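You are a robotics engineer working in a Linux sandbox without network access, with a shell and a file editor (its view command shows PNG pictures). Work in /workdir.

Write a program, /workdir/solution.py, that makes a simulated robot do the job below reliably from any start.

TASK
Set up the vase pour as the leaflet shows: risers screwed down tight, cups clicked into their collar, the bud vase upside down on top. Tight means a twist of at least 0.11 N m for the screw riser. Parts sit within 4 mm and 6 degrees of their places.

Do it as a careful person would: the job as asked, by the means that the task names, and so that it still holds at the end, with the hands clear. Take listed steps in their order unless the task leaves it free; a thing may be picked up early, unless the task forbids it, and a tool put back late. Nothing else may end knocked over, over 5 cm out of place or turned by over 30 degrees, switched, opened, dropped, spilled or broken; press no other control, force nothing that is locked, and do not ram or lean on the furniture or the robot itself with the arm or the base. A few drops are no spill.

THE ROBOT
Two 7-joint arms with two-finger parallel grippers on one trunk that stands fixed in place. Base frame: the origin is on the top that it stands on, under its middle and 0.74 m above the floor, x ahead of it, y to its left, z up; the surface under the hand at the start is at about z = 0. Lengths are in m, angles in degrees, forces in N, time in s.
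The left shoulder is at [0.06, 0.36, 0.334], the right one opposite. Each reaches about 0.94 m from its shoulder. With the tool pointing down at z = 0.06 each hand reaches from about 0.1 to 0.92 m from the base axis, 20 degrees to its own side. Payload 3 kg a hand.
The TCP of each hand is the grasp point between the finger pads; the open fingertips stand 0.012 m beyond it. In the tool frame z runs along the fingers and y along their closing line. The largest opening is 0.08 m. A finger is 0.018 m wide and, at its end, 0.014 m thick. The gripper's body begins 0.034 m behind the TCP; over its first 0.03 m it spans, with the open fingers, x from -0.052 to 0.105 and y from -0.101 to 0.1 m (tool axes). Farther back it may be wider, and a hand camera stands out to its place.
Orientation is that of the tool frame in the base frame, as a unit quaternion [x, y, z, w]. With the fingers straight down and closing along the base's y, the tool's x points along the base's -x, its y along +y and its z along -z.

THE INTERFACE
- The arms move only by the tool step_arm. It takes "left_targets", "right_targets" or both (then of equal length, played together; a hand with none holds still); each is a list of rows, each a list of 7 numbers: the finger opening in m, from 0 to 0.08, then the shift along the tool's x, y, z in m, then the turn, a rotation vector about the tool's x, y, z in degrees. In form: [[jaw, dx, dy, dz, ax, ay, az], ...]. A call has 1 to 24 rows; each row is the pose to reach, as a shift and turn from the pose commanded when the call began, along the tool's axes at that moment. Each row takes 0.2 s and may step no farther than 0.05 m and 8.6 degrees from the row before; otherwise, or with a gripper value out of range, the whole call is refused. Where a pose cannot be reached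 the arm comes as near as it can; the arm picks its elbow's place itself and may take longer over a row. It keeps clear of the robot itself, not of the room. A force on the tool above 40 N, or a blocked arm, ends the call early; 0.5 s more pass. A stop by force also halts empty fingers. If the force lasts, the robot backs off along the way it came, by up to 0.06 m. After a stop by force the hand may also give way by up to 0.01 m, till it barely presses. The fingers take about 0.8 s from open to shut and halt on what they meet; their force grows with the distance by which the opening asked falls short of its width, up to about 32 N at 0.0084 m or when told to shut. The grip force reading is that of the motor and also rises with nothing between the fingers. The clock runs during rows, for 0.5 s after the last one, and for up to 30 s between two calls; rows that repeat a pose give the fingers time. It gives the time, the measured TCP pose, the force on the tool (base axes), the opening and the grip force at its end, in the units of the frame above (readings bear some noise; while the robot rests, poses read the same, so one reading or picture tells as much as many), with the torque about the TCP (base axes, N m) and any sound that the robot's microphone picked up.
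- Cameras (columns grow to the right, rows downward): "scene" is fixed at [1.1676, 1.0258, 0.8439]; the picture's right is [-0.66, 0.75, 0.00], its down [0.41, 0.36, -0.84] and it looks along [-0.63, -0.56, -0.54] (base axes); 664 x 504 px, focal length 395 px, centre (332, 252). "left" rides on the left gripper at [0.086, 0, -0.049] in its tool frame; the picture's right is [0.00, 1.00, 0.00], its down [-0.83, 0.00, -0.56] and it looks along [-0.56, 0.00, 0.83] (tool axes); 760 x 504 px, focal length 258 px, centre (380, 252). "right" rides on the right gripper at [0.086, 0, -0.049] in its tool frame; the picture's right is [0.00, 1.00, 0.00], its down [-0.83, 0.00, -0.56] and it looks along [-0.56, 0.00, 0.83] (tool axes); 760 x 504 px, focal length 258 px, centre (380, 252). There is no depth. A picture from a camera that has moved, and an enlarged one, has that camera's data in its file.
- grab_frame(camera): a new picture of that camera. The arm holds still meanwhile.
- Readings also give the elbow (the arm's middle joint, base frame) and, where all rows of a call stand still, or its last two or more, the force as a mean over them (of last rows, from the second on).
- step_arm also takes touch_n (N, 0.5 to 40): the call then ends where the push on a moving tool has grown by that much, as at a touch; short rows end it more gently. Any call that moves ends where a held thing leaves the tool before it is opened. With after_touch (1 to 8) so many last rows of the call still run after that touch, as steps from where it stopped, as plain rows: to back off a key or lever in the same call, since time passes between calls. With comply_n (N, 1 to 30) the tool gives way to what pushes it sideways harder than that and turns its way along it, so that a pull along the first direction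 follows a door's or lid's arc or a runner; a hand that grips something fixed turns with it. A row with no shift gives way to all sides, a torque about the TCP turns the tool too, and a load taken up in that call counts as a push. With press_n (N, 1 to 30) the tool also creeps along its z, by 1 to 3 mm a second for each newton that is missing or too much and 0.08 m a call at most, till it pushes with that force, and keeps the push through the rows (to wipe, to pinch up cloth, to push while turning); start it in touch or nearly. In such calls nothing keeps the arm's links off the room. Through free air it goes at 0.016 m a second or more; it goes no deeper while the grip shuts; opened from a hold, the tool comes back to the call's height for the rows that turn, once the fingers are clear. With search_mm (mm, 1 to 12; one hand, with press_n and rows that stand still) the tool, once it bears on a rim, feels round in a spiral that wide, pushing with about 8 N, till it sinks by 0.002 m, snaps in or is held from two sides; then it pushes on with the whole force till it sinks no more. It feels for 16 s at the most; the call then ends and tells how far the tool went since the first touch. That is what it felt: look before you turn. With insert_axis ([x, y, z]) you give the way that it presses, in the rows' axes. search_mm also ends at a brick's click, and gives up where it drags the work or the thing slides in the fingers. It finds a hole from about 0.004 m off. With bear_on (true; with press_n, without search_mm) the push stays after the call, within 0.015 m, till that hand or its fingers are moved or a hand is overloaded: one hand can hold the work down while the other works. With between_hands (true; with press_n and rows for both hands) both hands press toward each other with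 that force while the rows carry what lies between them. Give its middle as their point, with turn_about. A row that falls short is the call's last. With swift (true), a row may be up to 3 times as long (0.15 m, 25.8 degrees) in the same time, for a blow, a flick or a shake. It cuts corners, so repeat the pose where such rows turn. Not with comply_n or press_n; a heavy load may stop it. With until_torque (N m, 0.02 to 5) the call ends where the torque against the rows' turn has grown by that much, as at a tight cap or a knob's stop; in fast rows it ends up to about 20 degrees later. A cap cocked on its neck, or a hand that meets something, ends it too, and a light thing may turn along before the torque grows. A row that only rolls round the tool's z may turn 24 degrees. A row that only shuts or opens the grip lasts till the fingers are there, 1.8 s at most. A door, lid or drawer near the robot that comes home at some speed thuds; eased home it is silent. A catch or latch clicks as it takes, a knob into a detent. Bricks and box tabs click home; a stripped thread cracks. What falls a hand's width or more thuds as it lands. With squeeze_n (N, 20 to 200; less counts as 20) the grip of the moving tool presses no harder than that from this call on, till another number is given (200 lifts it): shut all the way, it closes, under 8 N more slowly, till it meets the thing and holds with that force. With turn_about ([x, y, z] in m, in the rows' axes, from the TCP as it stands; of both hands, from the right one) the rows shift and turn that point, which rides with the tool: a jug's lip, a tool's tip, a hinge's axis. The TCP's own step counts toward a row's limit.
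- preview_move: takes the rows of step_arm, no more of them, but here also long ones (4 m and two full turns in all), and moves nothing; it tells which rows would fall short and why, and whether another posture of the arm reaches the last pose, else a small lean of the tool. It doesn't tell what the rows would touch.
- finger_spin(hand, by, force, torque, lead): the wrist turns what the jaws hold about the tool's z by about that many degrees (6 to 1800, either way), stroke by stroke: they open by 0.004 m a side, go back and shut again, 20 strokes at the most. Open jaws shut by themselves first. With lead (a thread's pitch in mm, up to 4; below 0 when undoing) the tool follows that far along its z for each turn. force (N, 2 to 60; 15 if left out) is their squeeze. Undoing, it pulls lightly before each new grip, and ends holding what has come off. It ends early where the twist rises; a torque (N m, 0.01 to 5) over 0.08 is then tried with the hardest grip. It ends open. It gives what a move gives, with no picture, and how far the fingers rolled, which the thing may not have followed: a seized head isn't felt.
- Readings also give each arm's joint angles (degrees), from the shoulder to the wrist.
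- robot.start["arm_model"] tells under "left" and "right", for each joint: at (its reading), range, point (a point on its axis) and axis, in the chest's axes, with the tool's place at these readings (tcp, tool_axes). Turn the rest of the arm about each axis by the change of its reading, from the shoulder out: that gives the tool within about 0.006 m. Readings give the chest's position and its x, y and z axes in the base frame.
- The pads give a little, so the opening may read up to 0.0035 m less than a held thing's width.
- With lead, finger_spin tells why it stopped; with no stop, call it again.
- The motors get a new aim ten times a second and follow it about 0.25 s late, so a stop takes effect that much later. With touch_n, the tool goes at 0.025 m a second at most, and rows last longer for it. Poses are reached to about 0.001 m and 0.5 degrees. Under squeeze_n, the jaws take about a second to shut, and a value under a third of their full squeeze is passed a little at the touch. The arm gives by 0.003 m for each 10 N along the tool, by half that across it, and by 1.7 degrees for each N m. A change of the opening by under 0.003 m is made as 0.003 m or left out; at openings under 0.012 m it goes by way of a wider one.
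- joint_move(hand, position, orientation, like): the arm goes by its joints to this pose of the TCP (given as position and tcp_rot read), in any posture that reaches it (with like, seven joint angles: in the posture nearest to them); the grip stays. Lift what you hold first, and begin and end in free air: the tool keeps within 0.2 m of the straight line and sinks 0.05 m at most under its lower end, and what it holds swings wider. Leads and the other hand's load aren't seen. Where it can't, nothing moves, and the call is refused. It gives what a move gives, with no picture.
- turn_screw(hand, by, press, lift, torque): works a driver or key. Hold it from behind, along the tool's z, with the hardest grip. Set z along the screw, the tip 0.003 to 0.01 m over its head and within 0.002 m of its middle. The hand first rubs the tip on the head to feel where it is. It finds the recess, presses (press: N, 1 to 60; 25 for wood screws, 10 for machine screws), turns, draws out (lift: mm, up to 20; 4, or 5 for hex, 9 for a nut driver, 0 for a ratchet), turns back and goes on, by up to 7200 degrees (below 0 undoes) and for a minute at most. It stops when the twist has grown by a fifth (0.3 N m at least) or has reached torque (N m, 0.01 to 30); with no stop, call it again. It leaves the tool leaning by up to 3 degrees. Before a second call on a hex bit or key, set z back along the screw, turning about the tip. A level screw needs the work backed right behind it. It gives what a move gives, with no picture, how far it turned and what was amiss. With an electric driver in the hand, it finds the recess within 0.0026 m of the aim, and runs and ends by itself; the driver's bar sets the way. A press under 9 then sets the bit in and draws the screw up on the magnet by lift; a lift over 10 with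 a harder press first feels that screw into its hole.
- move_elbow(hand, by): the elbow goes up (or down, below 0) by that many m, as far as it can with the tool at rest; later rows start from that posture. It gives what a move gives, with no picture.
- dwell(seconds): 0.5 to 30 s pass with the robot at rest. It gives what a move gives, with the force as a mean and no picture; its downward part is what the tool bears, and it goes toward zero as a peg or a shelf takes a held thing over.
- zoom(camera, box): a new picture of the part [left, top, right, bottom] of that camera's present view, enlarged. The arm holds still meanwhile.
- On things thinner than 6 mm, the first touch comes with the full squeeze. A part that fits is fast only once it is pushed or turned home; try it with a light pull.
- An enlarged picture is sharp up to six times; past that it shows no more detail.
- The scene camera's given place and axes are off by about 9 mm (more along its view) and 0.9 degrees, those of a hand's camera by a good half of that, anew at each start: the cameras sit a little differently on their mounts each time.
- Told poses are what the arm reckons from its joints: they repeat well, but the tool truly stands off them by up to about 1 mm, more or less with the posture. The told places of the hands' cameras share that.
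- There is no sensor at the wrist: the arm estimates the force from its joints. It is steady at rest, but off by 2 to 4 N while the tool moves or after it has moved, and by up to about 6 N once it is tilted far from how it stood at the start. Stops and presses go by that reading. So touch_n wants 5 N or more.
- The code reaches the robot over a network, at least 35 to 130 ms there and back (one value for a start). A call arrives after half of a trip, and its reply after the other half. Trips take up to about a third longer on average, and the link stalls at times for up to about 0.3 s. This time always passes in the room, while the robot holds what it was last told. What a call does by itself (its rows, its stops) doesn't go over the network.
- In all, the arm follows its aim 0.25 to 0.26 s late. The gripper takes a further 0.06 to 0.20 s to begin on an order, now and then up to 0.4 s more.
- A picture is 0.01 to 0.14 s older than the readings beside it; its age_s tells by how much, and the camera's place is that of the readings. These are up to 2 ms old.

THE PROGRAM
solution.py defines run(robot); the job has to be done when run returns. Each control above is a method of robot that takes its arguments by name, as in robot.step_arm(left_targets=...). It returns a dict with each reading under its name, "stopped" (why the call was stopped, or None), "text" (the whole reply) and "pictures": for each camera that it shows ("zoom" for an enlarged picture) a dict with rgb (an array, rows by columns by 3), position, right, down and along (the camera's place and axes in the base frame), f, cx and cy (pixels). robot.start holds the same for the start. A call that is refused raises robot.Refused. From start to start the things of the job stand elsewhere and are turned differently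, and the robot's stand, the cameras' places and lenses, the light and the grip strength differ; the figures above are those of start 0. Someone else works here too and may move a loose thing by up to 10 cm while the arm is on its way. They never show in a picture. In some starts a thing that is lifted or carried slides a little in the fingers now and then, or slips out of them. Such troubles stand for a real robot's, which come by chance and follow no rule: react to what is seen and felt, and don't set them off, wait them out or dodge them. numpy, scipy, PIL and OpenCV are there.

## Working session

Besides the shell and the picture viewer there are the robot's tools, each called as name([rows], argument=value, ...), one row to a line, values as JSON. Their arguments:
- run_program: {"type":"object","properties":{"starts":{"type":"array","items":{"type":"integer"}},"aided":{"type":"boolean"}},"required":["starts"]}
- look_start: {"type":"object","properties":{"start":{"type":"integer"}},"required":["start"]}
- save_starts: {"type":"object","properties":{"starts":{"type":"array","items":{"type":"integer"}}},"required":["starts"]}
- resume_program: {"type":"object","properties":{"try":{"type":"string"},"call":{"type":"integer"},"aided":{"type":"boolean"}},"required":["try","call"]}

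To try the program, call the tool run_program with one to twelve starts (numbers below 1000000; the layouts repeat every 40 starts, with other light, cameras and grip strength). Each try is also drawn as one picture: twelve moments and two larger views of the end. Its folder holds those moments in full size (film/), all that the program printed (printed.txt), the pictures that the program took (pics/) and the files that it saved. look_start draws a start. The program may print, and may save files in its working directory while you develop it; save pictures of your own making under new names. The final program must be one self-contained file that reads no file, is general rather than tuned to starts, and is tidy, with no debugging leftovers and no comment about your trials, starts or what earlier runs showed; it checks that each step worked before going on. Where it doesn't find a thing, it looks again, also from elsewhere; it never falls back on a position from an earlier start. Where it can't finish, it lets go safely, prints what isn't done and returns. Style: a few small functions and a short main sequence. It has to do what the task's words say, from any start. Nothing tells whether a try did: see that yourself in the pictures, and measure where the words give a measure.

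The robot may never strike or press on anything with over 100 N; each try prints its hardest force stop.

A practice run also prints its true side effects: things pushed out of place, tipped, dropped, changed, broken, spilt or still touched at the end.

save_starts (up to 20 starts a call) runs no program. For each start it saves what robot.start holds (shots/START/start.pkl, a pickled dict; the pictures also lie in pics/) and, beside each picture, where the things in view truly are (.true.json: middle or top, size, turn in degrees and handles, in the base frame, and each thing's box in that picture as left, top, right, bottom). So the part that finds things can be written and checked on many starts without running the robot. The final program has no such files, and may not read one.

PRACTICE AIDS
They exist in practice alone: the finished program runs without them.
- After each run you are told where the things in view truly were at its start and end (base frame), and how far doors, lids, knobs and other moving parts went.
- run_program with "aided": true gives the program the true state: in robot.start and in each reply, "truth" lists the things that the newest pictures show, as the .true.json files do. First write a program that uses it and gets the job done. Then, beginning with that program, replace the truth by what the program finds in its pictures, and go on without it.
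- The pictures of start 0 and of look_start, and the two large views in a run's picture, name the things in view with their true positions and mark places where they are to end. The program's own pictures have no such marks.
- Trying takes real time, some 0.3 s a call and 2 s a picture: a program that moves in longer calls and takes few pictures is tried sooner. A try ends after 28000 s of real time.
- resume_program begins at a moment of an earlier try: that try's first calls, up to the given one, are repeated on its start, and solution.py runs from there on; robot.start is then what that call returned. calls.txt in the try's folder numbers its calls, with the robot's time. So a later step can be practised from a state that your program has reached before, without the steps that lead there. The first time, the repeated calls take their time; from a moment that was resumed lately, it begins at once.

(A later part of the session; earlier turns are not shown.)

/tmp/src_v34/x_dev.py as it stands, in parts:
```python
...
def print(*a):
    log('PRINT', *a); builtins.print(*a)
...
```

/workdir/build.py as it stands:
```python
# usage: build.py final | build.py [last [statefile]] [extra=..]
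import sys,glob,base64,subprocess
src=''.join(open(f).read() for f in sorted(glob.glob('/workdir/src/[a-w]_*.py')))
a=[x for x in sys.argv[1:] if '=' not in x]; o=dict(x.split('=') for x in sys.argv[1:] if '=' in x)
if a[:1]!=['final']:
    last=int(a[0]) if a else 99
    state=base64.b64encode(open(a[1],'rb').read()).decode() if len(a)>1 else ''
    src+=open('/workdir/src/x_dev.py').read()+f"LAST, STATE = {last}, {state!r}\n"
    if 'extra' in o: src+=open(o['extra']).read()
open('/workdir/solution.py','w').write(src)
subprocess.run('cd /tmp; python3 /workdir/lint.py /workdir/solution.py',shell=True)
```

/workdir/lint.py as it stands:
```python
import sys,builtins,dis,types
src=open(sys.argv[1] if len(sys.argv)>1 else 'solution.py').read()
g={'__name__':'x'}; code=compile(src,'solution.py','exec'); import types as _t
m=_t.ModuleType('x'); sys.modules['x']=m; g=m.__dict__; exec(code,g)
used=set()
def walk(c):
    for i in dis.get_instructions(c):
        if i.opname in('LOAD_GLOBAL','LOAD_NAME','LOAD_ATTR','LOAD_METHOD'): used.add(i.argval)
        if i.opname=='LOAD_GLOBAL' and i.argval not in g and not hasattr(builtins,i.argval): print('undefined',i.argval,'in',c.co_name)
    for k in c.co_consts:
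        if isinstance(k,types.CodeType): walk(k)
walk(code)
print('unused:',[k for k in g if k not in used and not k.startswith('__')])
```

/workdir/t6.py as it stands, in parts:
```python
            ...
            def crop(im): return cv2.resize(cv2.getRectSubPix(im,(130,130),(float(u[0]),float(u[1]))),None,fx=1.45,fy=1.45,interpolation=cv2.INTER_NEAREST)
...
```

```bash
cd /workdir && cat src/f_world.py; cat recon.py; cat t55.py; cat lg.sh
```

```text
# ---------------------------------------------------------------- room to move

def rod(a, b, radius):
    """A row of balls, each as x, y, z and radius."""
    return np.linspace([*a, radius], [*b, radius], 2 + int(np.linalg.norm(np.subtract(a, b)) / radius))


def beads(points, radius):
    return np.column_stack([points, np.full(len(points), radius)])


PALM = np.vstack([rod((x, -y, z), (x, y, z), radius) for x, y, z, radius in (
    (0, 0.078, -0.068, 0.036), (0.011, 0.092, -0.046, 0.014), (-0.011, 0.092, -0.046, 0.014),
    (-0.044, 0.01, -0.05, 0.013), (-0.04, 0.01, -0.072, 0.019), (0.08, 0.008, -0.071, 0.029),
    (0.045, 0.005, -0.09, 0.026), (0.012, 0.068, -0.137, 0.032), (-0.012, 0.068, -0.137, 0.032),
    (0, 0, -0.135, 0.05), (0, 0, -0.175, 0.052), (0, 0, -0.235, 0.062))])
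# The forearm from the wrist on: along its own axis, and along the wrist's axis, to which side it bulges.
FOREARM = np.array([[-back, aside] for back, bulge in ((0, 0.075), (0.06, 0.07), (0.12, 0.06), (0.18, 0.05), (0.24, 0.02))
                    for aside in (0, bulge)] + [[-0.3, 0]])
ARM_RADIUS = 0.085


def hand_balls(jaw, held=None):
    """Balls in the tool frame that cover the hand and what it holds."""
    spots = np.array(list(product((-1, 0, 1), (-1, 1), (-1, 1))))
    fingers = np.vstack([middle + spots * half for middle, half in finger_boxes(jaw)])
    return np.vstack([PALM, beads(fingers, 0.001), beads(held.skin if held else np.zeros((0, 3)), 0)])


def carried(balls, poses):
    """Balls of a moving frame at each of its poses."""
    points = balls[:, :3] @ poses[:, :3, :3].transpose(0, 2, 1) + poses[:, None, :3, 3]
    return np.concatenate([points, np.broadcast_to(balls[:, 3:], (*points.shape[:2], 1))], 2)


def arm_balls(chain, postures, hand):
    """Balls that cover hand, wrist and forearm in each posture."""
    poses, joints, directions = chain.forward(postures)
    mirrored = np.sign(chain.axes[4] @ (chain.points[5] - chain.points[3]))
    centres = np.concatenate([joints[:, 5:6] + mirrored * FOREARM @ directions[:, 4:6], joints[:, 3:4]], 1)
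    return np.concatenate([carried(hand, poses), np.insert(centres, 3, ARM_RADIUS, 2)], 1)


def gap_between(a, b):
    """For two sets of balls, or two equally long series of them, how far they stay apart."""
    apart = np.linalg.norm(a[..., :, None, :3] - b[..., None, :, :3], axis=-1)
    return (apart - a[..., :, None, 3] - b[..., None, :, 3]).min((-1, -2))


PAN_PIECES = [cuboid((0, 0, -0.007), (0.25, 0.2, 0.006)),
              *(cuboid((side * 0.126, 0, 0), (0.022, 0.218, 0.02)) for side in (-1, 1)),
              *(cuboid((0, side * 0.0985, 0), (0.273, 0.022, 0.02)) for side in (-1, 1)),
              *(post(stud - Z * 0.01, 0.006, STUD_TIP) for stud in STUDS)]


class Scene:
    """What is known of the desk: furniture that stays, the pan, the parts built on it and the loose ones."""

    def __init__(self):
        self.fixed, self.boards, self.built, self.loose = [], [], [], []
        self.pan, self.desk, self.cleared, self.setbacks = None, None, np.zeros(3), 0

    def part(self, kind):
        """The pan, or what was last built in of a kind, if anything."""
        return {thing.kind: thing for thing in [self.pan, *self.built]}.get(kind)

    def count(self, kind):
        return sum(thing.kind is kind for thing in self.built)

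    def whims(self, count):
        """Chance costs that make the same plan less likely after each setback."""
        return np.random.uniform(0, 0.4 * min(self.setbacks, 3), count)

    def obstacles(self):
        pan = [Thing(piece.kind, self.pan.T @ piece.T) for piece in PAN_PIECES] if self.pan else []
        return [*self.fixed, *self.boards, *pan, *self.built, *self.loose]

    def give(self, thing):
        """How far the hand may brush a thing aside; after several setbacks, light ones that lie about yield a little."""
        lies_about = thing.kind in (RISER, SLIM, COLLAR, LEVEL) and thing.middle[2] < 0.035 and thing in self.loose
        return lies_about * 0.003 * np.clip(self.setbacks - 2, 0, 3)

    def gaps(self, balls, without=()):
        """For each set of balls, how far it stays from the desk and from each obstacle (told up to 0.05 m)."""
        points, radii = balls[..., :3], balls[..., 3]
        gaps = [(points[..., 2] - radii).min(-1)]
        for thing in self.obstacles():
            if thing not in without:
                local = apply(inverse(thing.T), points)
                near = (np.abs(local) - thing.kind.half).max(-1) < radii + 0.05
                gap = np.full(radii.shape, 0.05)
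                gap[near] = thing.kind.distance(local[near]) - radii[near] + self.give(thing)
                gaps.append(gap.min(-1))
        return np.minimum(np.stack(gaps, -1), 0.05)

    def risk(self, balls, without=()):
        """For each set of balls, a cost that grows as things come close and is infinite where they touch."""
        gaps = self.gaps(balls, without)
        return np.where(gaps.min(-1) > 0, np.exp(-np.abs(gaps) / 0.005).sum(-1), np.inf)

    def inland(self, point):
        """How far a point is inside the desk's edge."""
        return cv2.pointPolygonTest(self.desk, tuple(point[:2]), True)

    def hems_in(self, thing):
        """Whether a thing that rests on the desk or a board is close to something that cannot be moved."""
        firm = [other for other in self.obstacles() if other not in self.loose + self.boards]
        return thing.skin[:, 2].min() < 0.015 and min(other.distance(thing.skin).min() for other in firm) < 0.03

    def drop(self, thing):
        """How far a thing is above the desk, a board, the pan's floor or the canvas; below 0 if sunk in."""
        skin, floor = thing.skin, 0
        for other in self.obstacles():
            if other.kind in (BOARD, CANVAS, PAN_PIECES[0].kind) and other.middle[2] < thing.middle[2] - 0.005:
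                over = (np.abs(apply(inverse(other.T), skin)) < other.kind.half)[:, :2].all(1)
                floor = np.maximum(floor, over * (other.middle[2] + other.kind.half[2]))
        return (skin[:, 2] - floor).min()

    def doubt(self, thing):
        """A cost for a pose in which a thing floats or is sunk."""
        on_stud = self.pan and min(flat_gap(thing.middle, stud) for stud in apply(self.pan.T, STUDS)) < 0.006
        return 0.25 * (thing.axis[2] < 0.9) if on_stud else np.clip(40 * (abs(self.drop(thing)) - 0.003), 0, 0.25)

    def move_pan(self, T):
        for thing in self.built:
            thing.T = T @ inverse(self.pan.T) @ thing.T
        self.pan.T = T

    def free_spots(self, thing, radius, liking, shoulder, count=6):
        """Level places with room around them where a thing of that radius can be put down, the best liked first."""
        spots = floor_grid((0.3, 0.76), (-0.52, 0.53), 0, 0.015).reshape(-1, 3)
        spots = spots[[self.inland(spot) > 0.05 + radius for spot in spots]]
        for board in self.boards:
            inside = (np.abs(apply(inverse(board.T), spots)) - board.kind.half)[:, :2].max(1)
            spots[inside < 0, 2] = board.kind.height
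            spots = spots[np.abs(inside) > radius + 0.005]
        others = [other for other in self.obstacles() if other is not thing and other not in self.boards]
        room = np.min([np.minimum(other.distance(spots + Z * 0.015) - 0.05 * (other.kind is CANVAS),
                                  other.distance(spots + Z * 0.25) - 0.09) for other in others], 0) - radius
        far = np.linalg.norm((spots - shoulder)[:, :2], axis=1)
        awkward = np.maximum(0.44 - np.hypot(spots[:, 0] - shoulder[0], np.abs(spots[:, 1]) - abs(shoulder[1])), far - 0.68)
        score = np.where((room > 0.012) & (far < 0.75), np.minimum(room, 0.09), -1) + liking(spots) - 0.6 * awkward.clip(0)
        best = []
        while len(best) < count and score.max() > -1:
            best.append(spots[score.argmax()])
            score[np.linalg.norm(spots - best[-1], axis=1) < 0.07] = -1
        return best
# views.pkl, camera fixes and a state file from the pictures of a run of the final build
from pv import *
from itertools import groupby
def pic(f):
    j=json.load(open(f[:-4]+'.json')); j=j.get('camera',j) if isinstance(j.get('camera'),dict) else j
    j['rgb']=np.array(Image.open(f).convert('RGB')); return j
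for d in sys.argv[1:]:
    s=int(d.split('start')[1]); groups=[(k,list(g)) for k,g in groupby(pics(d),lambda f:'left' if 'left' in f else 'right')][:2]
    out,F=[],{}
    for side,fs in groups:
        fs=fs[:9]; P=[pic(f) for f in fs]
        F[side]=calibrate([View.of(p,OPEN,np.eye(4),np.ones(3)) for p in P])
        out+=[(side,'sur' if k>=len(P)-4 else 'cal',p) for k,p in enumerate(P)]
    pickle.dump((out,[],pickle.load(open(f'shots/{s%40}/start.pkl','rb'))),open(d+'/views.pkl','wb')); pickle.dump(F,open(f'cache/fix{s}.pkl','wb'))
    pickle.dump(dict(cam=[F['right'],F['left']]),open(d+'/state_c_call0.pkl','wb'))
    print(d,[len(g) for _,g in groups],flush=True)
from pv import *
import mock
s=int(sys.argv[2]); d=sys.argv[1]; a,b=map(int,sys.argv[3:5])
sc=mock.get_scene(s)
for t in sc.loose: print(t.kind.name,t.middle.round(3),round(angle(t.axis,Z)),round(bearing(t.axis)))
print('pan',sc.pan.middle.round(3),bearing(sc.pan.T[:3,0]),[ (b.middle.round(3),round(bearing(b.T[:3,0]))) for b in sc.boards])
st=state(d); P=pics(d)
C=[int(l.split()[0]) for l in open(d+'/calls.txt') if 'grab_frame' in l]
for c,f in zip(C,P):
    if a<c<b:
        v=view(f,st); T=v.told@inverse(MOUNT); print(c,f.split('/')[-1],T[:3,3].round(3),'z',T[:3,2].round(2),'x',T[:3,0].round(2))
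# lg.sh dir from to [width] : compact log between calls
awk -F'|' -v a=$2 -v b=$3 '$1+0>=a && $1+0<=b' runs/$1/log.txt | grep -v "joint_move\|^     " | sed "s/the force on the tool changed by as much as was asked; the commanded pose now lies on the row.*/touch/; s/stopped in row/STOP/; s/ (right hand)//; s/ (left hand)//; s/    step_arm/ s/" | cut -c1-${4:-170}
```

```bash
cd /workdir && python3 build.py final && cp solution.py /tmp/solution_v35.py && wc solution.py && grep -n "" runs/038_start32/calls.txt | tail -110 | cut -c1-150 | head -75
```

```text
unused: ['run']
 1874 11804 92806 solution.py
513:513 1508.6 s joint_move
514:514 1508.7 s grab_frame
515:515 1510.9 s joint_move
516:516 1511.0 s grab_frame
517:517 1513.3 s joint_move
518:518 1513.4 s grab_frame
519:519 1515.1 s joint_move
520:520 1515.2 s grab_frame
521:521 1516.8 s joint_move
522:522 1516.9 s grab_frame
523:523 1524.0 s step_arm
524:524 1525.5 s step_arm
525:525 1527.2 s joint_move
526:526 1529.0 s joint_move
527:527 1538.4 s step_arm
528:528 1538.5 s grab_frame
529:529 1541.6 s step_arm
530:530 1543.6 s step_arm
531:531 1543.7 s grab_frame
532:532 1545.0 s step_arm
533:533 1545.1 s grab_frame
534:534 1548.7 s step_arm
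535:535 1551.7 s joint_move
536:536 1555.1 s joint_move
537:537 1555.2 s grab_frame
538:538 1557.2 s step_arm
539:539 1561.5 s step_arm
540:540 1562.5 s step_arm
541:541 1563.8 s step_arm
542:542 1565.4 s step_arm
543:543 1567.6 s step_arm
544:544 1569.5 s step_arm
545:545 1571.9 s joint_move
546:546 1574.3 s joint_move
547:547 1575.9 s step_arm
548:548 1576.7 s step_arm
549:549 1579.1 s step_arm
550:550 1580.4 s step_arm
551:551 1581.6 s step_arm
552:552 1582.8 s step_arm
553:553 1584.0 s step_arm
554:554 1585.2 s step_arm
555:555 1587.2 s step_arm
556:556 1588.2 s step_arm
557:557 1589.7 s step_arm
558:558 1591.6 s joint_move
559:559 1591.7 s grab_frame
560:560 1594.0 s joint_move
561:561 1594.1 s grab_frame
562:562 1597.3 s joint_move
563:563 1598.3 s step_arm
564:564 1601.4 s joint_move
565:565 1605.2 s step_arm
566:566 1605.3 s grab_frame
567:567 1606.6 s step_arm
568:568 1608.7 s joint_move
569:569 1612.5 s step_arm
570:570 1612.6 s grab_frame
571:571 1614.2 s step_arm
572:572 1616.7 s joint_move
573:573 1622.0 s step_arm
574:574 1622.1 s grab_frame
575:575 1624.0 s joint_move
576:576 1624.2 s grab_frame
577:577 1628.4 s step_arm
578:578 1630.2 s joint_move
579:579 1631.8 s joint_move
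580:580 1635.7 s step_arm
581:581 1635.9 s grab_frame
582:582 1638.9 s step_arm
583:583 1640.9 s step_arm
584:584 1641.0 s grab_frame
585:585 1642.3 s step_arm
586:586 1642.4 s grab_frame
587:587 1648.7 s step_arm
```

View /workdir/runs/038_start32/film.png

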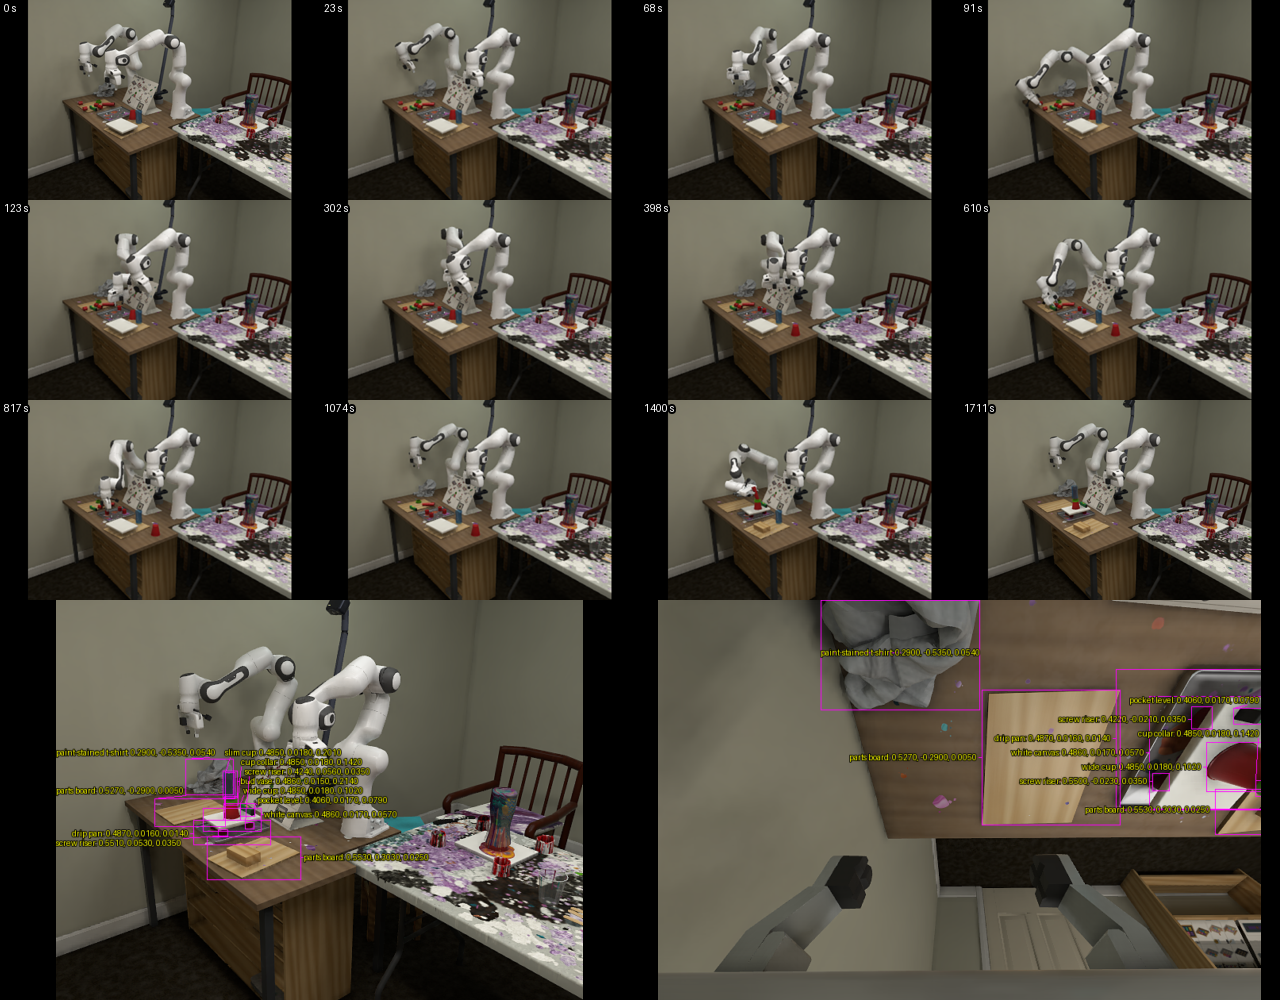

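```bash
cd /workdir && sed -n 440,515p runs/038_start32/calls.txt | awk '{printf "%s %s %s; ", $1,$2,$4}'; echo; cat mont.py; python3 - <<'E'
import glob
d='runs/038_start32'
C=[int(l.split()[0]) for l in open(d+'/calls.txt') if 'grab_frame' in l]
P=sorted(glob.glob(d+'/pics/*.png')+glob.glob(d+'/pics/*.jpg'))
print(len(C),len(P)); print([(c,p.split('/')[-1]) for c,p in zip(C,P[len(P)-len(C):]) if 450<c<545])
E
```

```text
440 1386.5 step_arm; 441 1387.7 step_arm; 442 1400.0 step_arm; 443 1401.2 step_arm; 444 1402.9 step_arm; 445 1404.5 step_arm; 446 1406.5 step_arm; 447 1413.5 step_arm; 448 1417.3 step_arm; 449 1418.1 step_arm; 450 1418.9 step_arm; 451 1422.3 step_arm; 452 1424.0 step_arm; 453 1425.3 step_arm; 454 1428.0 joint_move; 455 1430.6 joint_move; 456 1431.7 step_arm; 457 1431.8 grab_frame; 458 1434.6 joint_move; 459 1434.7 grab_frame; 460 1437.1 joint_move; 461 1437.2 grab_frame; 462 1439.5 joint_move; 463 1439.7 grab_frame; 464 1441.5 joint_move; 465 1441.6 grab_frame; 466 1444.3 joint_move; 467 1444.4 grab_frame; 468 1446.8 joint_move; 469 1446.9 grab_frame; 470 1450.0 joint_move; 471 1450.1 grab_frame; 472 1453.8 joint_move; 473 1453.9 grab_frame; 474 1456.1 joint_move; 475 1456.2 grab_frame; 476 1458.6 joint_move; 477 1458.7 grab_frame; 478 1460.3 joint_move; 479 1460.5 grab_frame; 480 1464.3 step_arm; 481 1465.8 joint_move; 482 1466.6 step_arm; 483 1468.9 step_arm; 484 1470.1 step_arm; 485 1471.3 step_arm; 486 1472.6 step_arm; 487 1473.8 step_arm; 488 1475.0 step_arm; 489 1476.2 step_arm; 490 1477.4 step_arm; 491 1478.4 step_arm; 492 1480.2 step_arm; 493 1481.2 step_arm; 494 1482.7 step_arm; 495 1484.0 joint_move; 496 1484.1 grab_frame; 497 1485.5 joint_move; 498 1485.6 grab_frame; 499 1487.1 step_arm; 500 1488.5 joint_move; 501 1490.5 step_arm; 502 1492.9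 step_arm; 503 1493.9 step_arm; 504 1496.1 step_arm; 505 1496.9 step_arm; 506 1498.5 step_arm; 507 1499.8 step_arm; 508 1501.2 step_arm; 509 1502.9 step_arm; 510 1504.3 step_arm; 511 1506.2 joint_move; 512 1506.3 grab_frame; 513 1508.6 joint_move; 514 1508.7 grab_frame; 515 1510.9 joint_move; 
import sys,glob
from PIL import Image, ImageDraw
# usage: mont.py dir cols scale ids...
d,cols,sc=sys.argv[1],int(sys.argv[2]),float(sys.argv[3])
fs=[]
for i in sys.argv[4:]:
    fs+=sorted(glob.glob(f'{d}/pics/{int(i):03d}_*.png')) if i.isdigit() else sorted(glob.glob(f'{d}/{i}'))
w,h=int(760*sc),int(504*sc)
W=Image.new('RGB',(w*cols,h*((len(fs)+cols-1)//cols)))
for k,f in enumerate(fs):
    im=Image.open(f).convert('RGB'); im.thumbnail((w,h),Image.LANCZOS) if sc<=1 else None
    ImageDraw.Draw(im).text((2,2),f.split('/')[-1],fill=(255,255,0))
    W.paste(im,((k%cols)*w,(k//cols)*h))
W.save('/workdir/m.png')
148 151
[(457, '500_right.png'), (459, '502_right.png'), (461, '504_right.png'), (463, '506_right.png'), (465, '508_left.png'), (467, '510_left.png'), (469, '512_left.png'), (471, '514_left.png'), (473, '516_right.png'), (475, '518_right.png'), (477, '520_right.png'), (479, '522_right.png'), (496, '540_right.png'), (498, '542_right.png'), (512, '556_right.png'), (514, '558_right.png'), (516, '560_right.png'), (518, '562_right.png'), (520, '564_right.png'), (522, '566_right.png'), (528, '572_right.png'), (531, '575_right.png'), (533, '577_right.png'), (537, '583_right.png')]
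```

```bash
cd /workdir && ls runs/038_start32/pics/*.png | sed 's/.*\///' | awk -F_ '$1>=460 && $1<=545' | tr '\n' ' '; python3 mont.py runs/038_start32 3 0.6 $(ls runs/038_start32/pics/*.png | sed 's/.*\///' | awk -F_ '($1>=468 && $1<=502)||($1>=516&&$1<=522){print $1+0}')
```

```text
460_right.png 462_right.png 464_right.png 466_right.png 471_right.png 474_right.png 476_right.png 480_right.png 500_right.png 502_right.png 504_right.png 506_right.png 508_left.png 510_left.png 512_left.png 514_left.png 516_right.png 518_right.png 520_right.png 522_right.png 540_right.png 542_right.png 
```

View /workdir/m.png

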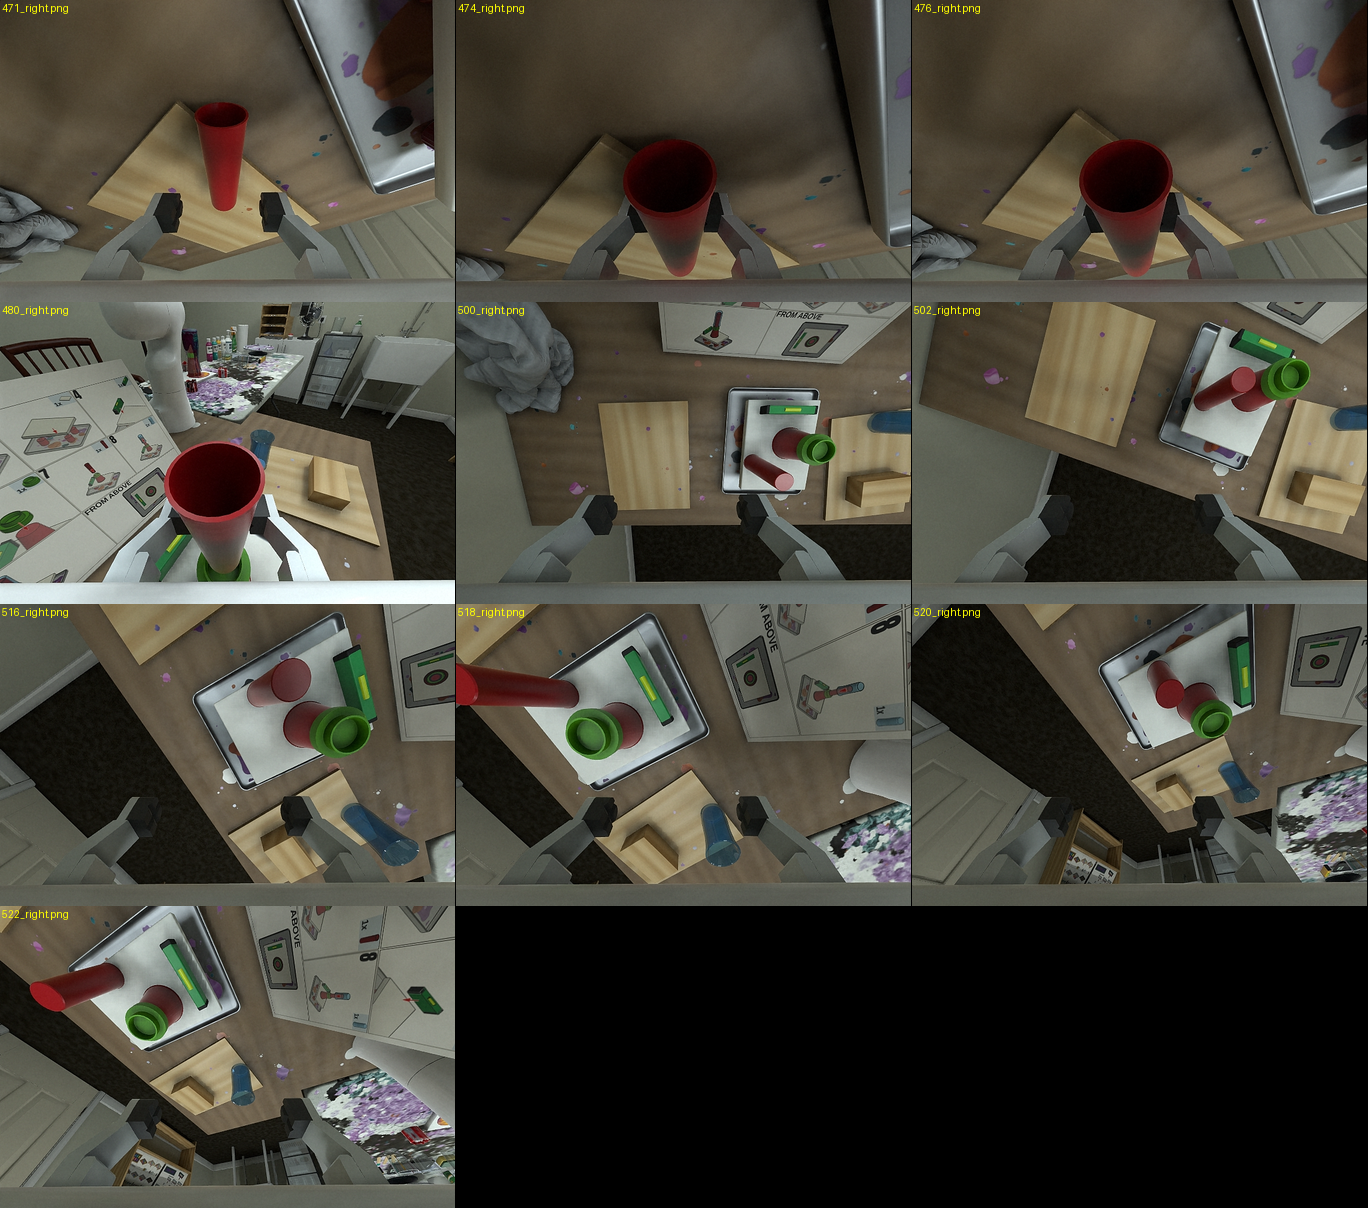

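```bash
cd /workdir && ls runs/038_start32/film; sed -n 425,447p runs/038_start32/calls.txt | awk '{printf "%s %s %s; ", $1,$2,$4}'; python3 - <<'E'
from PIL import Image
import glob
fs=sorted(glob.glob('runs/038_start32/film/*'))
f=[x for x in fs if '10' in x.split('/')[-1][:3]]
print(f)
a=Image.open(fs[10]).convert('RGB').crop((120,120,320,320)).resize((700,700),Image.LANCZOS)
b=Image.open('runs/038_start32/pics/480_right.png').convert('RGB').crop((230,200,530,500)).resize((700,700),Image.LANCZOS)
W=Image.new('RGB',(1400,700));W.paste(a,(0,0));W.paste(b,(700,0));W.save('m.png')
E
```

```text
00_0s.png
01_23s.png
02_68s.png
03_91s.png
04_123s.png
05_302s.png
06_398s.png
07_610s.png
08_817s.png
09_1074s.png
10_1400s.png
11_1711s.png
425 1357.8 step_arm; 426 1358.7 step_arm; 427 1361.3 joint_move; 428 1365.0 step_arm; 429 1365.1 grab_frame; 430 1368.2 step_arm; 431 1370.2 step_arm; 432 1370.3 grab_frame; 433 1371.5 step_arm; 434 1371.6 grab_frame; 435 1376.5 step_arm; 436 1380.9 step_arm; 437 1381.7 step_arm; 438 1381.8 grab_frame; 439 1383.5 step_arm; 440 1386.5 step_arm; 441 1387.7 step_arm; 442 1400.0 step_arm; 443 1401.2 step_arm; 444 1402.9 step_arm; 445 1404.5 step_arm; 446 1406.5 step_arm; 447 1413.5 step_arm; ['runs/038_start32/film/10_1400s.png']
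```

View /workdir/m.png

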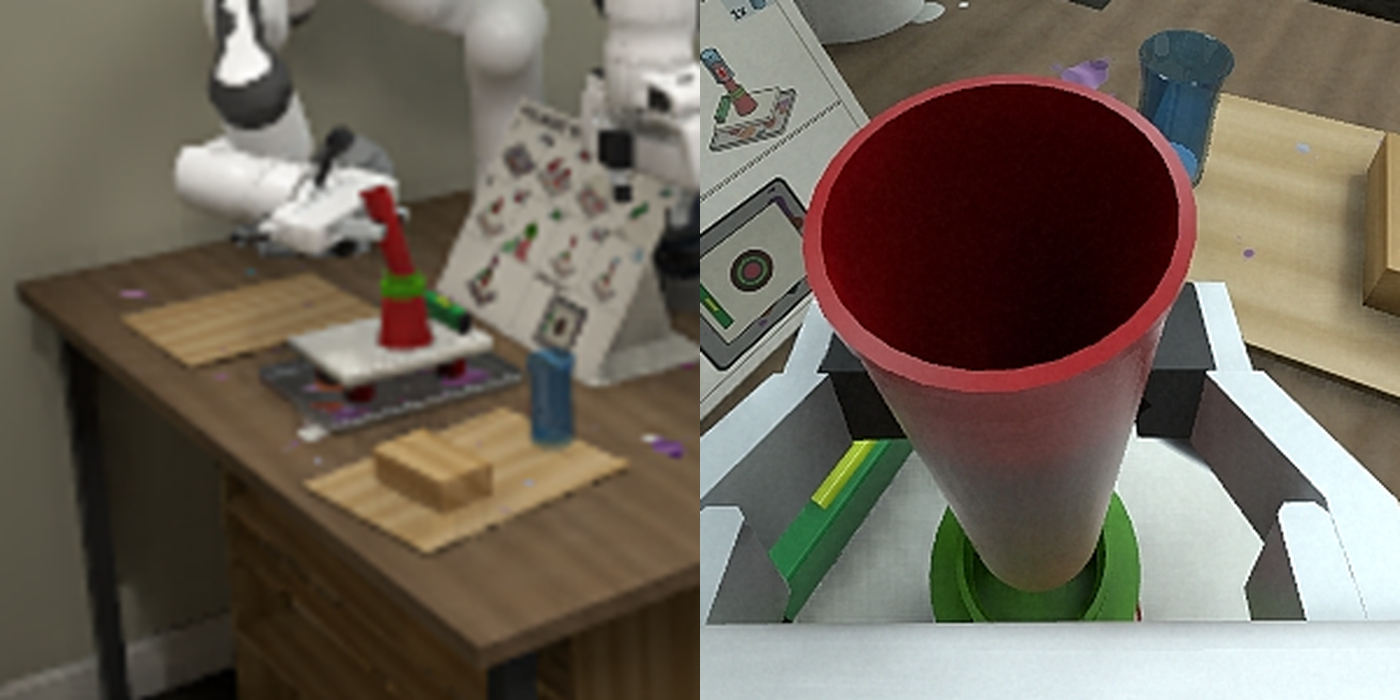

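```bash
cd /workdir && cat src/e_see.py; cat src/x_dev.py
```

```text
# ---------------------------------------------------------------- finding things in pictures

def outline(views, paint):
    """Rays through the outlines of a paint's patches: eye, direction, outward normal and angular length of each."""
    found = [np.zeros((0, 10))]
    for view in views:
        inside = cv2.erode(view.clear, np.ones((7, 7)), borderValue=0)
        for contour in cv2.findContours(view.masks[paint], cv2.RETR_LIST, cv2.CHAIN_APPROX_NONE)[0]:
            pixels = contour[:, 0]
            if len(pixels) > 30:
                chord = unit(np.roll(pixels, -3, 0) - np.roll(pixels, 3, 0))
                edge = pixels + 0.45 * chord[:, ::-1] * [-1, 1]
                rays = view.rays(edge)
                normals = unit(np.cross(rays, view.rays(edge + chord)))
                table = np.column_stack([np.tile(view.eye, (len(rays), 1)), rays, normals, np.full(len(rays), 1 / view.f)])
                found.append(table[inside[pixels[:, 1], pixels[:, 0]] > 0])
    return np.vstack(found)


def rays_near(thing, rays, most):
    off = np.linalg.norm(np.cross(thing.middle - rays[:, :3], rays[:, 3:6]), axis=1)
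    near = rays[off < thing.kind.reach + 0.015]
    stride = 1 + len(near) // most
    return near[::stride] * np.r_[np.ones(9), stride]


def grazes(thing, rays):
    """For outline rays: their nearest point to the thing, and their gap to it (large if it faces away)."""
    eyes, directions, normals = rays[:, :3], rays[:, 3:6], rays[:, 6:9]
    points = eyes + directions * np.sum((thing.middle - eyes) * directions, 1, keepdims=True)
    for span, count in ((1, 21), (0.1, 7), (0.025, 7)):
        along = points[:, None] + directions[:, None] * np.linspace(-span, span, count)[:, None] * thing.kind.reach
        gaps = thing.distance(along)
        points = along[np.arange(len(rays)), gaps.argmin(1)]
    facing = thing.distance(points + 0.004 * normals) - thing.distance(points - 0.004 * normals) > 0.002
    return points, np.where(facing, gaps.min(1), 1)


def fit(thing, rays, free=ANY_MOTION, scales=(8, 6, 4, 3, 2, 1.5, 1, 1)):
    """A copy of a thing, moved by the motions in free till the outline rays graze it."""
    for scale in np.array(scales) / 1000:
        near = rays_near(thing, rays, 400 if scale > 0.0015 else 1200)
        points, gaps = grazes(thing, near)
        J = np.hstack([near[:, 6:9], np.cross(points - thing.middle, near[:, 6:9])])
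        weights = 1 / (1 + (gaps / scale) ** 2) ** 2
        damping = np.diag([1, 1, 1] + [thing.kind.reach ** 2] * 3) / 2
        v = free.T @ np.linalg.solve(free @ (J.T * weights @ J + damping) @ free.T, free @ (J.T @ (weights * gaps)))
        thing = Thing(thing.kind, pose(thing.middle + v[:3], nudge(v)[:3, :3] @ thing.T[:3, :3]))
    return thing


def support(thing, views, rays):
    """The share of a thing's outline that the views bear out."""
    expected = 0.05
    for view in views:
        hull = cv2.convexHull(view.project(thing.skin).astype(np.int32))
        expected += np.sum(cv2.polylines(np.zeros_like(view.clear), [hull], True, 1) & view.clear) / view.f
    near = rays_near(thing, rays, 2000)
    return np.sum(near[:, 9] * np.exp(-(grazes(thing, near)[1] / (0.0014 + 0.006 * thing.kind.reach)) ** 2)) / expected


def best_fit(kind, starts, views, rays, free, doubt=lambda thing: 0):
    """The best of the fits from several starting poses, and its support; doubt counts against a fit."""
    fits = [fit(Thing(kind, T), rays, free) for T in starts]
    return max(((thing, support(thing, views, rays)) for thing in fits), key=lambda pair: pair[1] - doubt(pair[0]))


def settled(thing):
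    """The nearest pose in which a thing would stand or lie on level ground."""
    kind, up = thing.kind, thing.T[2, :3]
    if kind.round and abs(up[2]) < 0.7:
        rests = [unit(unit(up * (X + Y)) + Z * slope) for slope in np.arange(-0.2, 0.2, 0.004)]
        rest = max(rests, key=lambda rest: (kind.skin @ rest).min())
    else:
        rest = max([X, Y, Z, -X, -Y, -Z], key=lambda rest: rest @ up)
    return thing.T @ pose(rot=turn(np.cross(rest, up), angle(rest, up)))


def refit(thing, views, doubt=None):
    """A thing fitted anew, resting level if that suits the views, and its support; in doubt also the other way round."""
    kind, rays = thing.kind, outline(views, thing.kind.paint)
    if doubt and kind.round:
        best, backing = best_fit(kind, [thing.T, thing.T @ FLIP], views, rays, ANY_MOTION,
                                 lambda fitted: doubt(fitted) + 0.04 * (fitted.axis @ thing.axis < 0))
    else:
        best, backing = best_fit(kind, [thing.T], views, rays, ANY_MOTION)
    level, level_backing = best_fit(kind, [settled(best)], views, rays, LEVEL_MOTION)
    share = (0.85 if angle(best.axis, level.axis) < 6 else 0.96) if kind.round else 0.94
    return (level, level_backing) if level_backing > share * backing else (best, backing)


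def lacks_vial(level, views):
    """Whether the views look at the face of the level that is taken for its top, and no vial shows there."""
    face = apply(level.T, floor_grid((-0.012, 0.013), (-0.003, 0.004), LEVEL.height / 2, 0.003))
    facing = [view for view in views if angle(view.eye - level.middle, level.axis) < 70]
    return facing and all(view.sample(view.masks["yellow"], face).mean() < 0.1 for view in facing)


def occupied(views, paint, points):
    """How surely each point lies in something of this paint; a view in which other parts hide it has no say."""
    votes, voters = 0, 0
    for view in views:
        others = view.coloured | view.masks["grey"] * (paint == "board")
        votes = votes + view.sample(view.clear & view.masks[paint], points).astype(np.float32)
        voters = voters + view.sample(view.clear & (view.masks[paint] | 1 - others), points).astype(np.float32)
    return np.where(voters >= 2, (votes / np.maximum(voters, 1)) ** 3, 0.3)


def vacated(thing, view, hider=None):
    """Whether the bare ground shows where a thing should be; hider is a thing in front of it."""
    own = view.masks["grey" if thing.kind is CANVAS else thing.kind.paint]
    bare = view.clear & (view.masks["wood"] | view.masks["grey"]) & 1 - (view.coloured | own)
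    if hider:
        cv2.fillConvexPoly(bare, cv2.convexHull(view.project(hider.skin).astype(np.int32)), 0)
    return view.sample(bare, apply(thing.T, 0.7 * thing.kind.skin)).mean() > 0.2


def rested(kind, rot, spot):
    """The pose in which a thing that is turned by rot just touches the ground at the height of spot."""
    return pose(spot - Z * (kind.skin @ rot[2]).min(), rot)


def resting_turns(kind):
    if kind.round:
        return [axes(Z), axes(-Z)][:1 if kind is RISER else 2] + [axes(heading(a)) for a in range(0, 360, 20)]
    yaws = range(-135, -44, 5) if kind is LEAFLET else range(0, 180, 6)
    return [turn(Z, a) @ axes(up).T for a in yaws for up in ((Z, Y, X) if kind is LEVEL else (Z,))]


def search(kind, count, views, known=(), ground=0.0, free=FLAT_MOTION, least=0.4, doubt=lambda thing: 0):
    """Finds up to count things of a kind anywhere on the desk, apart from the known ones."""
    z = ground + min(0.016, 1.4 * kind.half.min())
    grid = floor_grid((0.05, 0.9), (-0.72, 0.72), z, 0.003)
    span = 0.003 * (int(kind.reach / 0.003) + 4)
    patch = floor_grid((-span, span + 0.001), (-span, span + 0.001), z, 0.003)
    taken, rays = occupied(views, kind.paint, grid), outline(views, kind.paint)
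    rests, scores, found = [rested(kind, rot, Z * ground) for rot in resting_turns(kind)], [], []
    for thing in known:
        taken[(thing.kind.paint == kind.paint) & (thing.distance(grid + Z * (thing.middle[2] - z)) < 0)] = 0
    for T in rests:
        gap = Thing(kind, T).distance(patch)
        core, halo = gap < 0, (gap > 0.003) & (gap < 0.012)
        scores.append(cv2.filter2D(taken, -1, core / core.sum() - 0.6 * halo / halo.sum(), borderType=cv2.BORDER_CONSTANT))
    scores = np.array(scores)
    for thing in known:
        scores[:, thing.distance(grid) < 0] = 0
    for _ in range(count + 6):
        _, row, col = np.unravel_index(scores.argmax(), scores.shape)
        window = np.s_[max(row - 4, 0):row + 5, max(col - 4, 0):col + 5]
        local = scores[(slice(None), *window)].reshape(len(rests), -1)
        if len(found) == count or local.max() < 0.15:
            break
        starts = [shifted(rests[k], grid[window].reshape(-1, 3)[local[k].argmax()] * [1, 1, 0])
                  for k in np.argsort(-local.max(1))[:10] if local[k].max() > 0.7 * local.max()]
        best, backing = best_fit(kind, starts, views, rays, free, doubt)
        scores[:, np.linalg.norm(grid - grid[row, col], axis=2) < max(0.015, 0.25 * kind.reach)] = 0
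        apart = all(thing.distance(best.middle) > 0.4 * kind.half.min() for thing in [*known, *found])
        if backing - doubt(best) > least and apart:
            found.append(best)
            scores[:, best.distance(grid) < 0.004] = 0
    return found


# ---------------------------------------------------------------- watching what is held

SLIDES = np.array([pose((x / 1000, 0, z / 1000), turn(Y, a))
                   for x, z, a in product(range(-14, 15), range(-14, 15), range(-21, 22, 3))])
LONG_SLIDE = 0.025  # How far a thing is taken to have sunk if none of the slides matches.


def creases(thing, view):
    """Points on the rims and flanks of a thing that a view shows, and the way in which each edge runs."""
    around, found = np.array([heading(a) for a in range(0, 360, 9)]), []
    for piece in thing.kind.pieces:
        rims = [apply(thing.T, np.clip(around * 1.7, -1, 1) * (x, y, 0) + r * around + z * Z) for z, x, y, r, _ in piece]
        hull = np.vstack(rims)[cv2.convexHull(np.float32(view.project(np.vstack(rims))), returnPoints=False)[:, 0]]
        for loop in (*rims, hull):
            found += [np.linspace((a, b - a), (b, b - a), 1 + int(np.linalg.norm(b - a) / 0.003), endpoint=False)
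                      for a, b in zip(loop, np.roll(loop, 1, 0)) if loop is not hull or abs((b - a) @ thing.axis) > 0.001]
    points, tangents = np.vstack(found).transpose(1, 0, 2)
    sight = points + np.multiply.outer((0.002, 0.005, 0.01, 0.02, 0.04), unit(view.eye - points))
    shown = (thing.distance(sight).min(0) > -0.0004) | (thing.kind is VASE)
    return points[shown], tangents[shown]


def edge_strength(view, points, slopes):
    """For sets of points, how plainly the view shows an edge through each that has its slope (in eighths of a half turn)."""
    image = np.log(cv2.GaussianBlur(view.rgb.astype(np.float32), (0, 0), 1.2) + 15)
    gradient = np.stack([cv2.Sobel(image, -1, *order, scale=1 / 8) for order in ((1, 0), (0, 1))], -1)
    strength = np.zeros(points.shape[:2])
    for slope in set(slopes):
        along, across = np.abs(gradient @ np.float32(turn(Z, 22.5 * slope)[:2, :2])).max(2).transpose(2, 0, 1)
        edges = np.where(view.clear, 1 - 1 / (1 + 25 * np.maximum(across - along, 0)), np.float32(0.1))
        strength[:, slopes == slope] = view.sample(cv2.GaussianBlur(edges, (0, 0), 1.2), points[:, slopes == slope])
    return strength


def slide_between(held, before, after):
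    """How a thing has slid between the pads from one view to the next, and by how far; all in the tool frame."""
    down = -(after.told @ inverse(MOUNT))[2, :3]
    before, after = replace(before, told=MOUNT), replace(after, told=MOUNT)
    points, tangents = creases(held, before)
    slopes = np.round(bearing((before.project(points + 0.01 * tangents) - before.project(points)).T) / 22.5) % 8
    beside = points + np.multiply.outer(np.linspace(-0.0025, 0.0025, 21), unit(np.cross(tangents, points - before.eye)))
    strength = edge_strength(before, beside, slopes)
    points, weights = beside[strength.argmax(0), np.arange(len(points))], strength.max(0) ** 2
    moved = carried(beads(points, 0), SLIDES)[..., :3]
    distances = np.linalg.norm(moved - points, axis=2).mean(1)
    matches = edge_strength(after, moved, slopes) @ weights / weights.sum()
    best = np.argmax(matches - 28 * distances)
    if matches[best] < 0.5 * np.average(strength.max(0), weights=weights):
        return pose(LONG_SLIDE * down * (X + Z)), LONG_SLIDE
    return SLIDES[best], distances[best]


# ---- development logging
import pickle, time, base64, traceback, builtins
LOGF = open('log.txt', 'w'); DEV = dict(truth=[], clock=0, n=0, views=[], arms=None, k=0)
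def log(*a):
    builtins.print('%d|%.0f' % (DEV['n'], DEV['clock']), *a, file=LOGF, flush=True)
def print(*a):
    log('PRINT', *a); builtins.print(*a)
TN = {'riser': 'screw riser', 'slim cup': 'slim cup', 'wide cup': 'wide cup', 'collar': 'cup collar', 'vase': 'bud vase', 'level': 'pocket level', 'canvas': 'white canvas', 'pan': 'drip pan'}
def mm(v): return '[' + ' '.join('%.1f' % (x * 1000) for x in v) + ']'
def truth_of(th):
    T = [t for t in DEV['truth'] if t['name'] == TN.get(th.kind.name)]
    return min(T, key=lambda t: np.linalg.norm(t['centre'] - th.middle)) if T else None
def versus(th):
    s = '%s %s tilt %.1f yaw %.1f' % (th.kind.name, mm(th.middle), angle(th.axis, Z), bearing(th.axis if th.kind.round else th.T[:3, 0]))
    if t := truth_of(th):
        s += ' | err %s tilt %s yaw %s' % (mm(th.middle - t['centre'] + (0.004 * Z if th.kind is PAN else 0)), t['tilt'], t['yaw'])
    return s
def wrapfn(owner, name, after):
    inner = owner[name] if isinstance(owner, dict) else getattr(owner, name)
    def outer(*a, **k):
        r = inner(*a, **k); after(r, *a, **k); return r
    owner.__setitem__(name, outer) if isinstance(owner, dict) else setattr(owner, name, outer)
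class Spy:
    def __init__(s, robot): s.robot = robot; s.start = robot.start; s.Refused = robot.Refused
    def __getattr__(s, name):
        def f(**k):
            try: r = getattr(s.robot, name)(**k)
            except s.Refused as e:
                log('  refused', name, e, k if name == 'joint_move' else ''); raise
            DEV['n'] += 1
            DEV['clock'] = r.get('clock', DEV['clock'])
            if r.get('truth') and name == 'grab_frame': DEV['truth'] = r['truth']
            if name != 'grab_frame':
                sides = [x for x in ('right', 'left') if x + '_targets' in k or k.get('hand') == x]
                extra = [l for l in r['text'].split('\n') if l and not l.startswith(('left_', 'right_', 'chest', 'clock', 'head', 'left joints', 'right joints'))]
                opt = {a: b for a, b in k.items() if a not in ('left_targets', 'right_targets', 'hand', 'position', 'orientation', 'like', 'insert_axis')}
                off = ''
                if name == 'joint_move':
                    d = np.abs(np.array(k['like']) - r[k['hand'] + '_joint angles']).max()
                    if d > 8: off = 'OFF POSTURE %s vs %s' % (np.round(k['like']), r[k['hand'] + '_joint angles'])
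                if any('leant' in l or 'blocked' in l for l in extra): off += ' JOINTS %s %s' % (r['right_joint angles'], r['left_joint angles'])
                extra = [l for l in extra if not l.startswith('stops so far')]
                log('  ', name if not off and not extra else name.replace('joint_', 'j'), opt or '', *('%s %s w%.1f F%s' % (x[0], mm(r[x + '_position']), r[x + '_width'] * 1000, r[x + '_force']) for x in sides), extra or '', off)
            return r
        return f
G = globals()
wrapfn(G, 'refit', lambda r, th, v, d=None: log('refit', versus(r[0]), 'sup %.2f' % r[1], 'moved', mm(r[0].middle - th.middle)))
wrapfn(G, 'plan_pick', lambda r, arm, th, *a: log('plan', arm.side, th.kind.name, 'tool tilt %.0f cam z %.2f pitch %.0f at %s' % (angle((r[1] @ r[0])[:3, 2], -Z), (r[1] @ r[0])[2, 0], angle(r[0][:3, 2], -Z), mm((r[1] @ r[0])[:3, 3]))))
def dump(tag, **k):
    pickle.dump(k, open('%s_%03d.pkl' % (tag, DEV['n']), 'wb'))
def raw(v): return dict(rgb=cv2.imencode('.png', v.rgb)[1], told=v.told, f=v.f, middle=v.middle, jaw=v.jaw, fix=v.fix, gain=v.gain)
def after_look(view, arm):
    if arm.held:
        DEV['arm'] = arm
        th = Thing(arm.held.kind, arm.T @ arm.held.T); t = truth_of(th)
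        view.dev = dict(view=raw(view), tool=arm.T, held=arm.held.T, kind=th.kind.name, truth=t, n=DEV['n'])
wrapfn(Arm, 'look', after_look)
_slide = slide_between
def slide_between(held, before, after):
    arm = DEV['arm']; dump('held', **after.dev, grasp=before.dev)
    S, d = _slide(held, before, after); new = Thing(held.kind, S @ held.T); s = ''
    if after.dev['truth'] and before.dev['truth']:
        a, b = (apply(inverse(v.dev['tool']), v.dev['truth']['centre']) for v in (before, after))
        s = 'TRUE slide %s off %s tilt %s' % (mm(b - a), mm(b - new.middle), after.dev['truth']['tilt'])
    log('hold', held.kind.name, 'd %.1f' % (d * 1000), mm(new.middle - held.middle), 'rot %.0f' % np.degrees(np.arcsin(S[0, 2])), s)
    return S, d
wrapfn(G, 'follow_pan', lambda r, sc, v: log('pan', versus(sc.pan)))
wrapfn(G, 'feel_top', lambda r, *a: log('top at %.1f' % (r * 1000)))
wrapfn(G, 'plan_carry', lambda r, arms, c, p: log('carry', r[1], 'turn %.0f' % wrap(bearing(r[0][:3, 0]) - bearing(c.T[:3, 0])), [(mm((c.T @ g)[:3, 3]), round(angle(g[:3, 2], -Z)), round(float(g[2, 0]), 2)) for g, _ in r[2]]))
wrapfn(G, 'lay_canvas', lambda r, arms, c, p: log('laid', versus(c), 'place', mm(p[:3, 3])))
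wrapfn(G, 'touch_down', lambda r, *a, **k: log('lowered, above goal %.1f' % (r * 1000)))
def after_survey(r, arms, sc):
    log('survey', *('\n     ' + versus(t) for t in [sc.pan, *sc.loose])); save_state(arms, sc, 's')
wrapfn(G, 'survey', after_survey)
def save_state(arms, scene, tag):
    def tt(t): return (t.kind.name, t.T, t.kind.half)
    st = dict(cam=[(a.fix, a.gain) for a in arms], pan=scene.pan.T, desk=scene.desk, **{k: [tt(t) for t in getattr(scene, k)] for k in ('fixed', 'boards', 'built', 'loose')})
    pickle.dump(st, open('state_%s_call%d.pkl' % (tag, DEV['n']), 'wb'))
def load_state(arms, scene, blob):
    st = pickle.loads(base64.b64decode(blob)); K = {k.name: k for k in (*PARTS, PAN, BOARD, LEAFLET)}
    for a, (f, g) in zip(arms, st['cam']): a.fix, a.gain = f, g; a.jaw = OPEN if a.width > 0.078 else a.width
    scene.pan, scene.desk = Thing(PAN, st['pan']), st['desk']
    for k in ('fixed', 'boards', 'built', 'loose'):
        setattr(scene, k, [Thing(K[n], T) if n in K else cuboid((0, 0, 0), 2 * h, T) for n, T, h in st[k]])
class Enough(BaseException): pass
_do_next, _run = do_next, run
def do_next(arms, scene, trouble):
    if STATE and not scene.pan: load_state(arms, scene, STATE)
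    if len(scene.built) >= LAST: raise Enough
    log('=== STEP', len(scene.built) + 1, left_to_do(scene)[0].name, 'cpu %.0f' % time.process_time())
    try: _do_next(arms, scene, trouble)
    except Trouble: raise
    except Exception:
        print('BUG', traceback.format_exc()); raise
    save_state(arms, scene, len(scene.built))
def run(robot):
    try: _run(Spy(robot))
    except Enough: pass
    except Exception:
        log(traceback.format_exc()); raise
    log('END cpu %.0f' % time.process_time())
```

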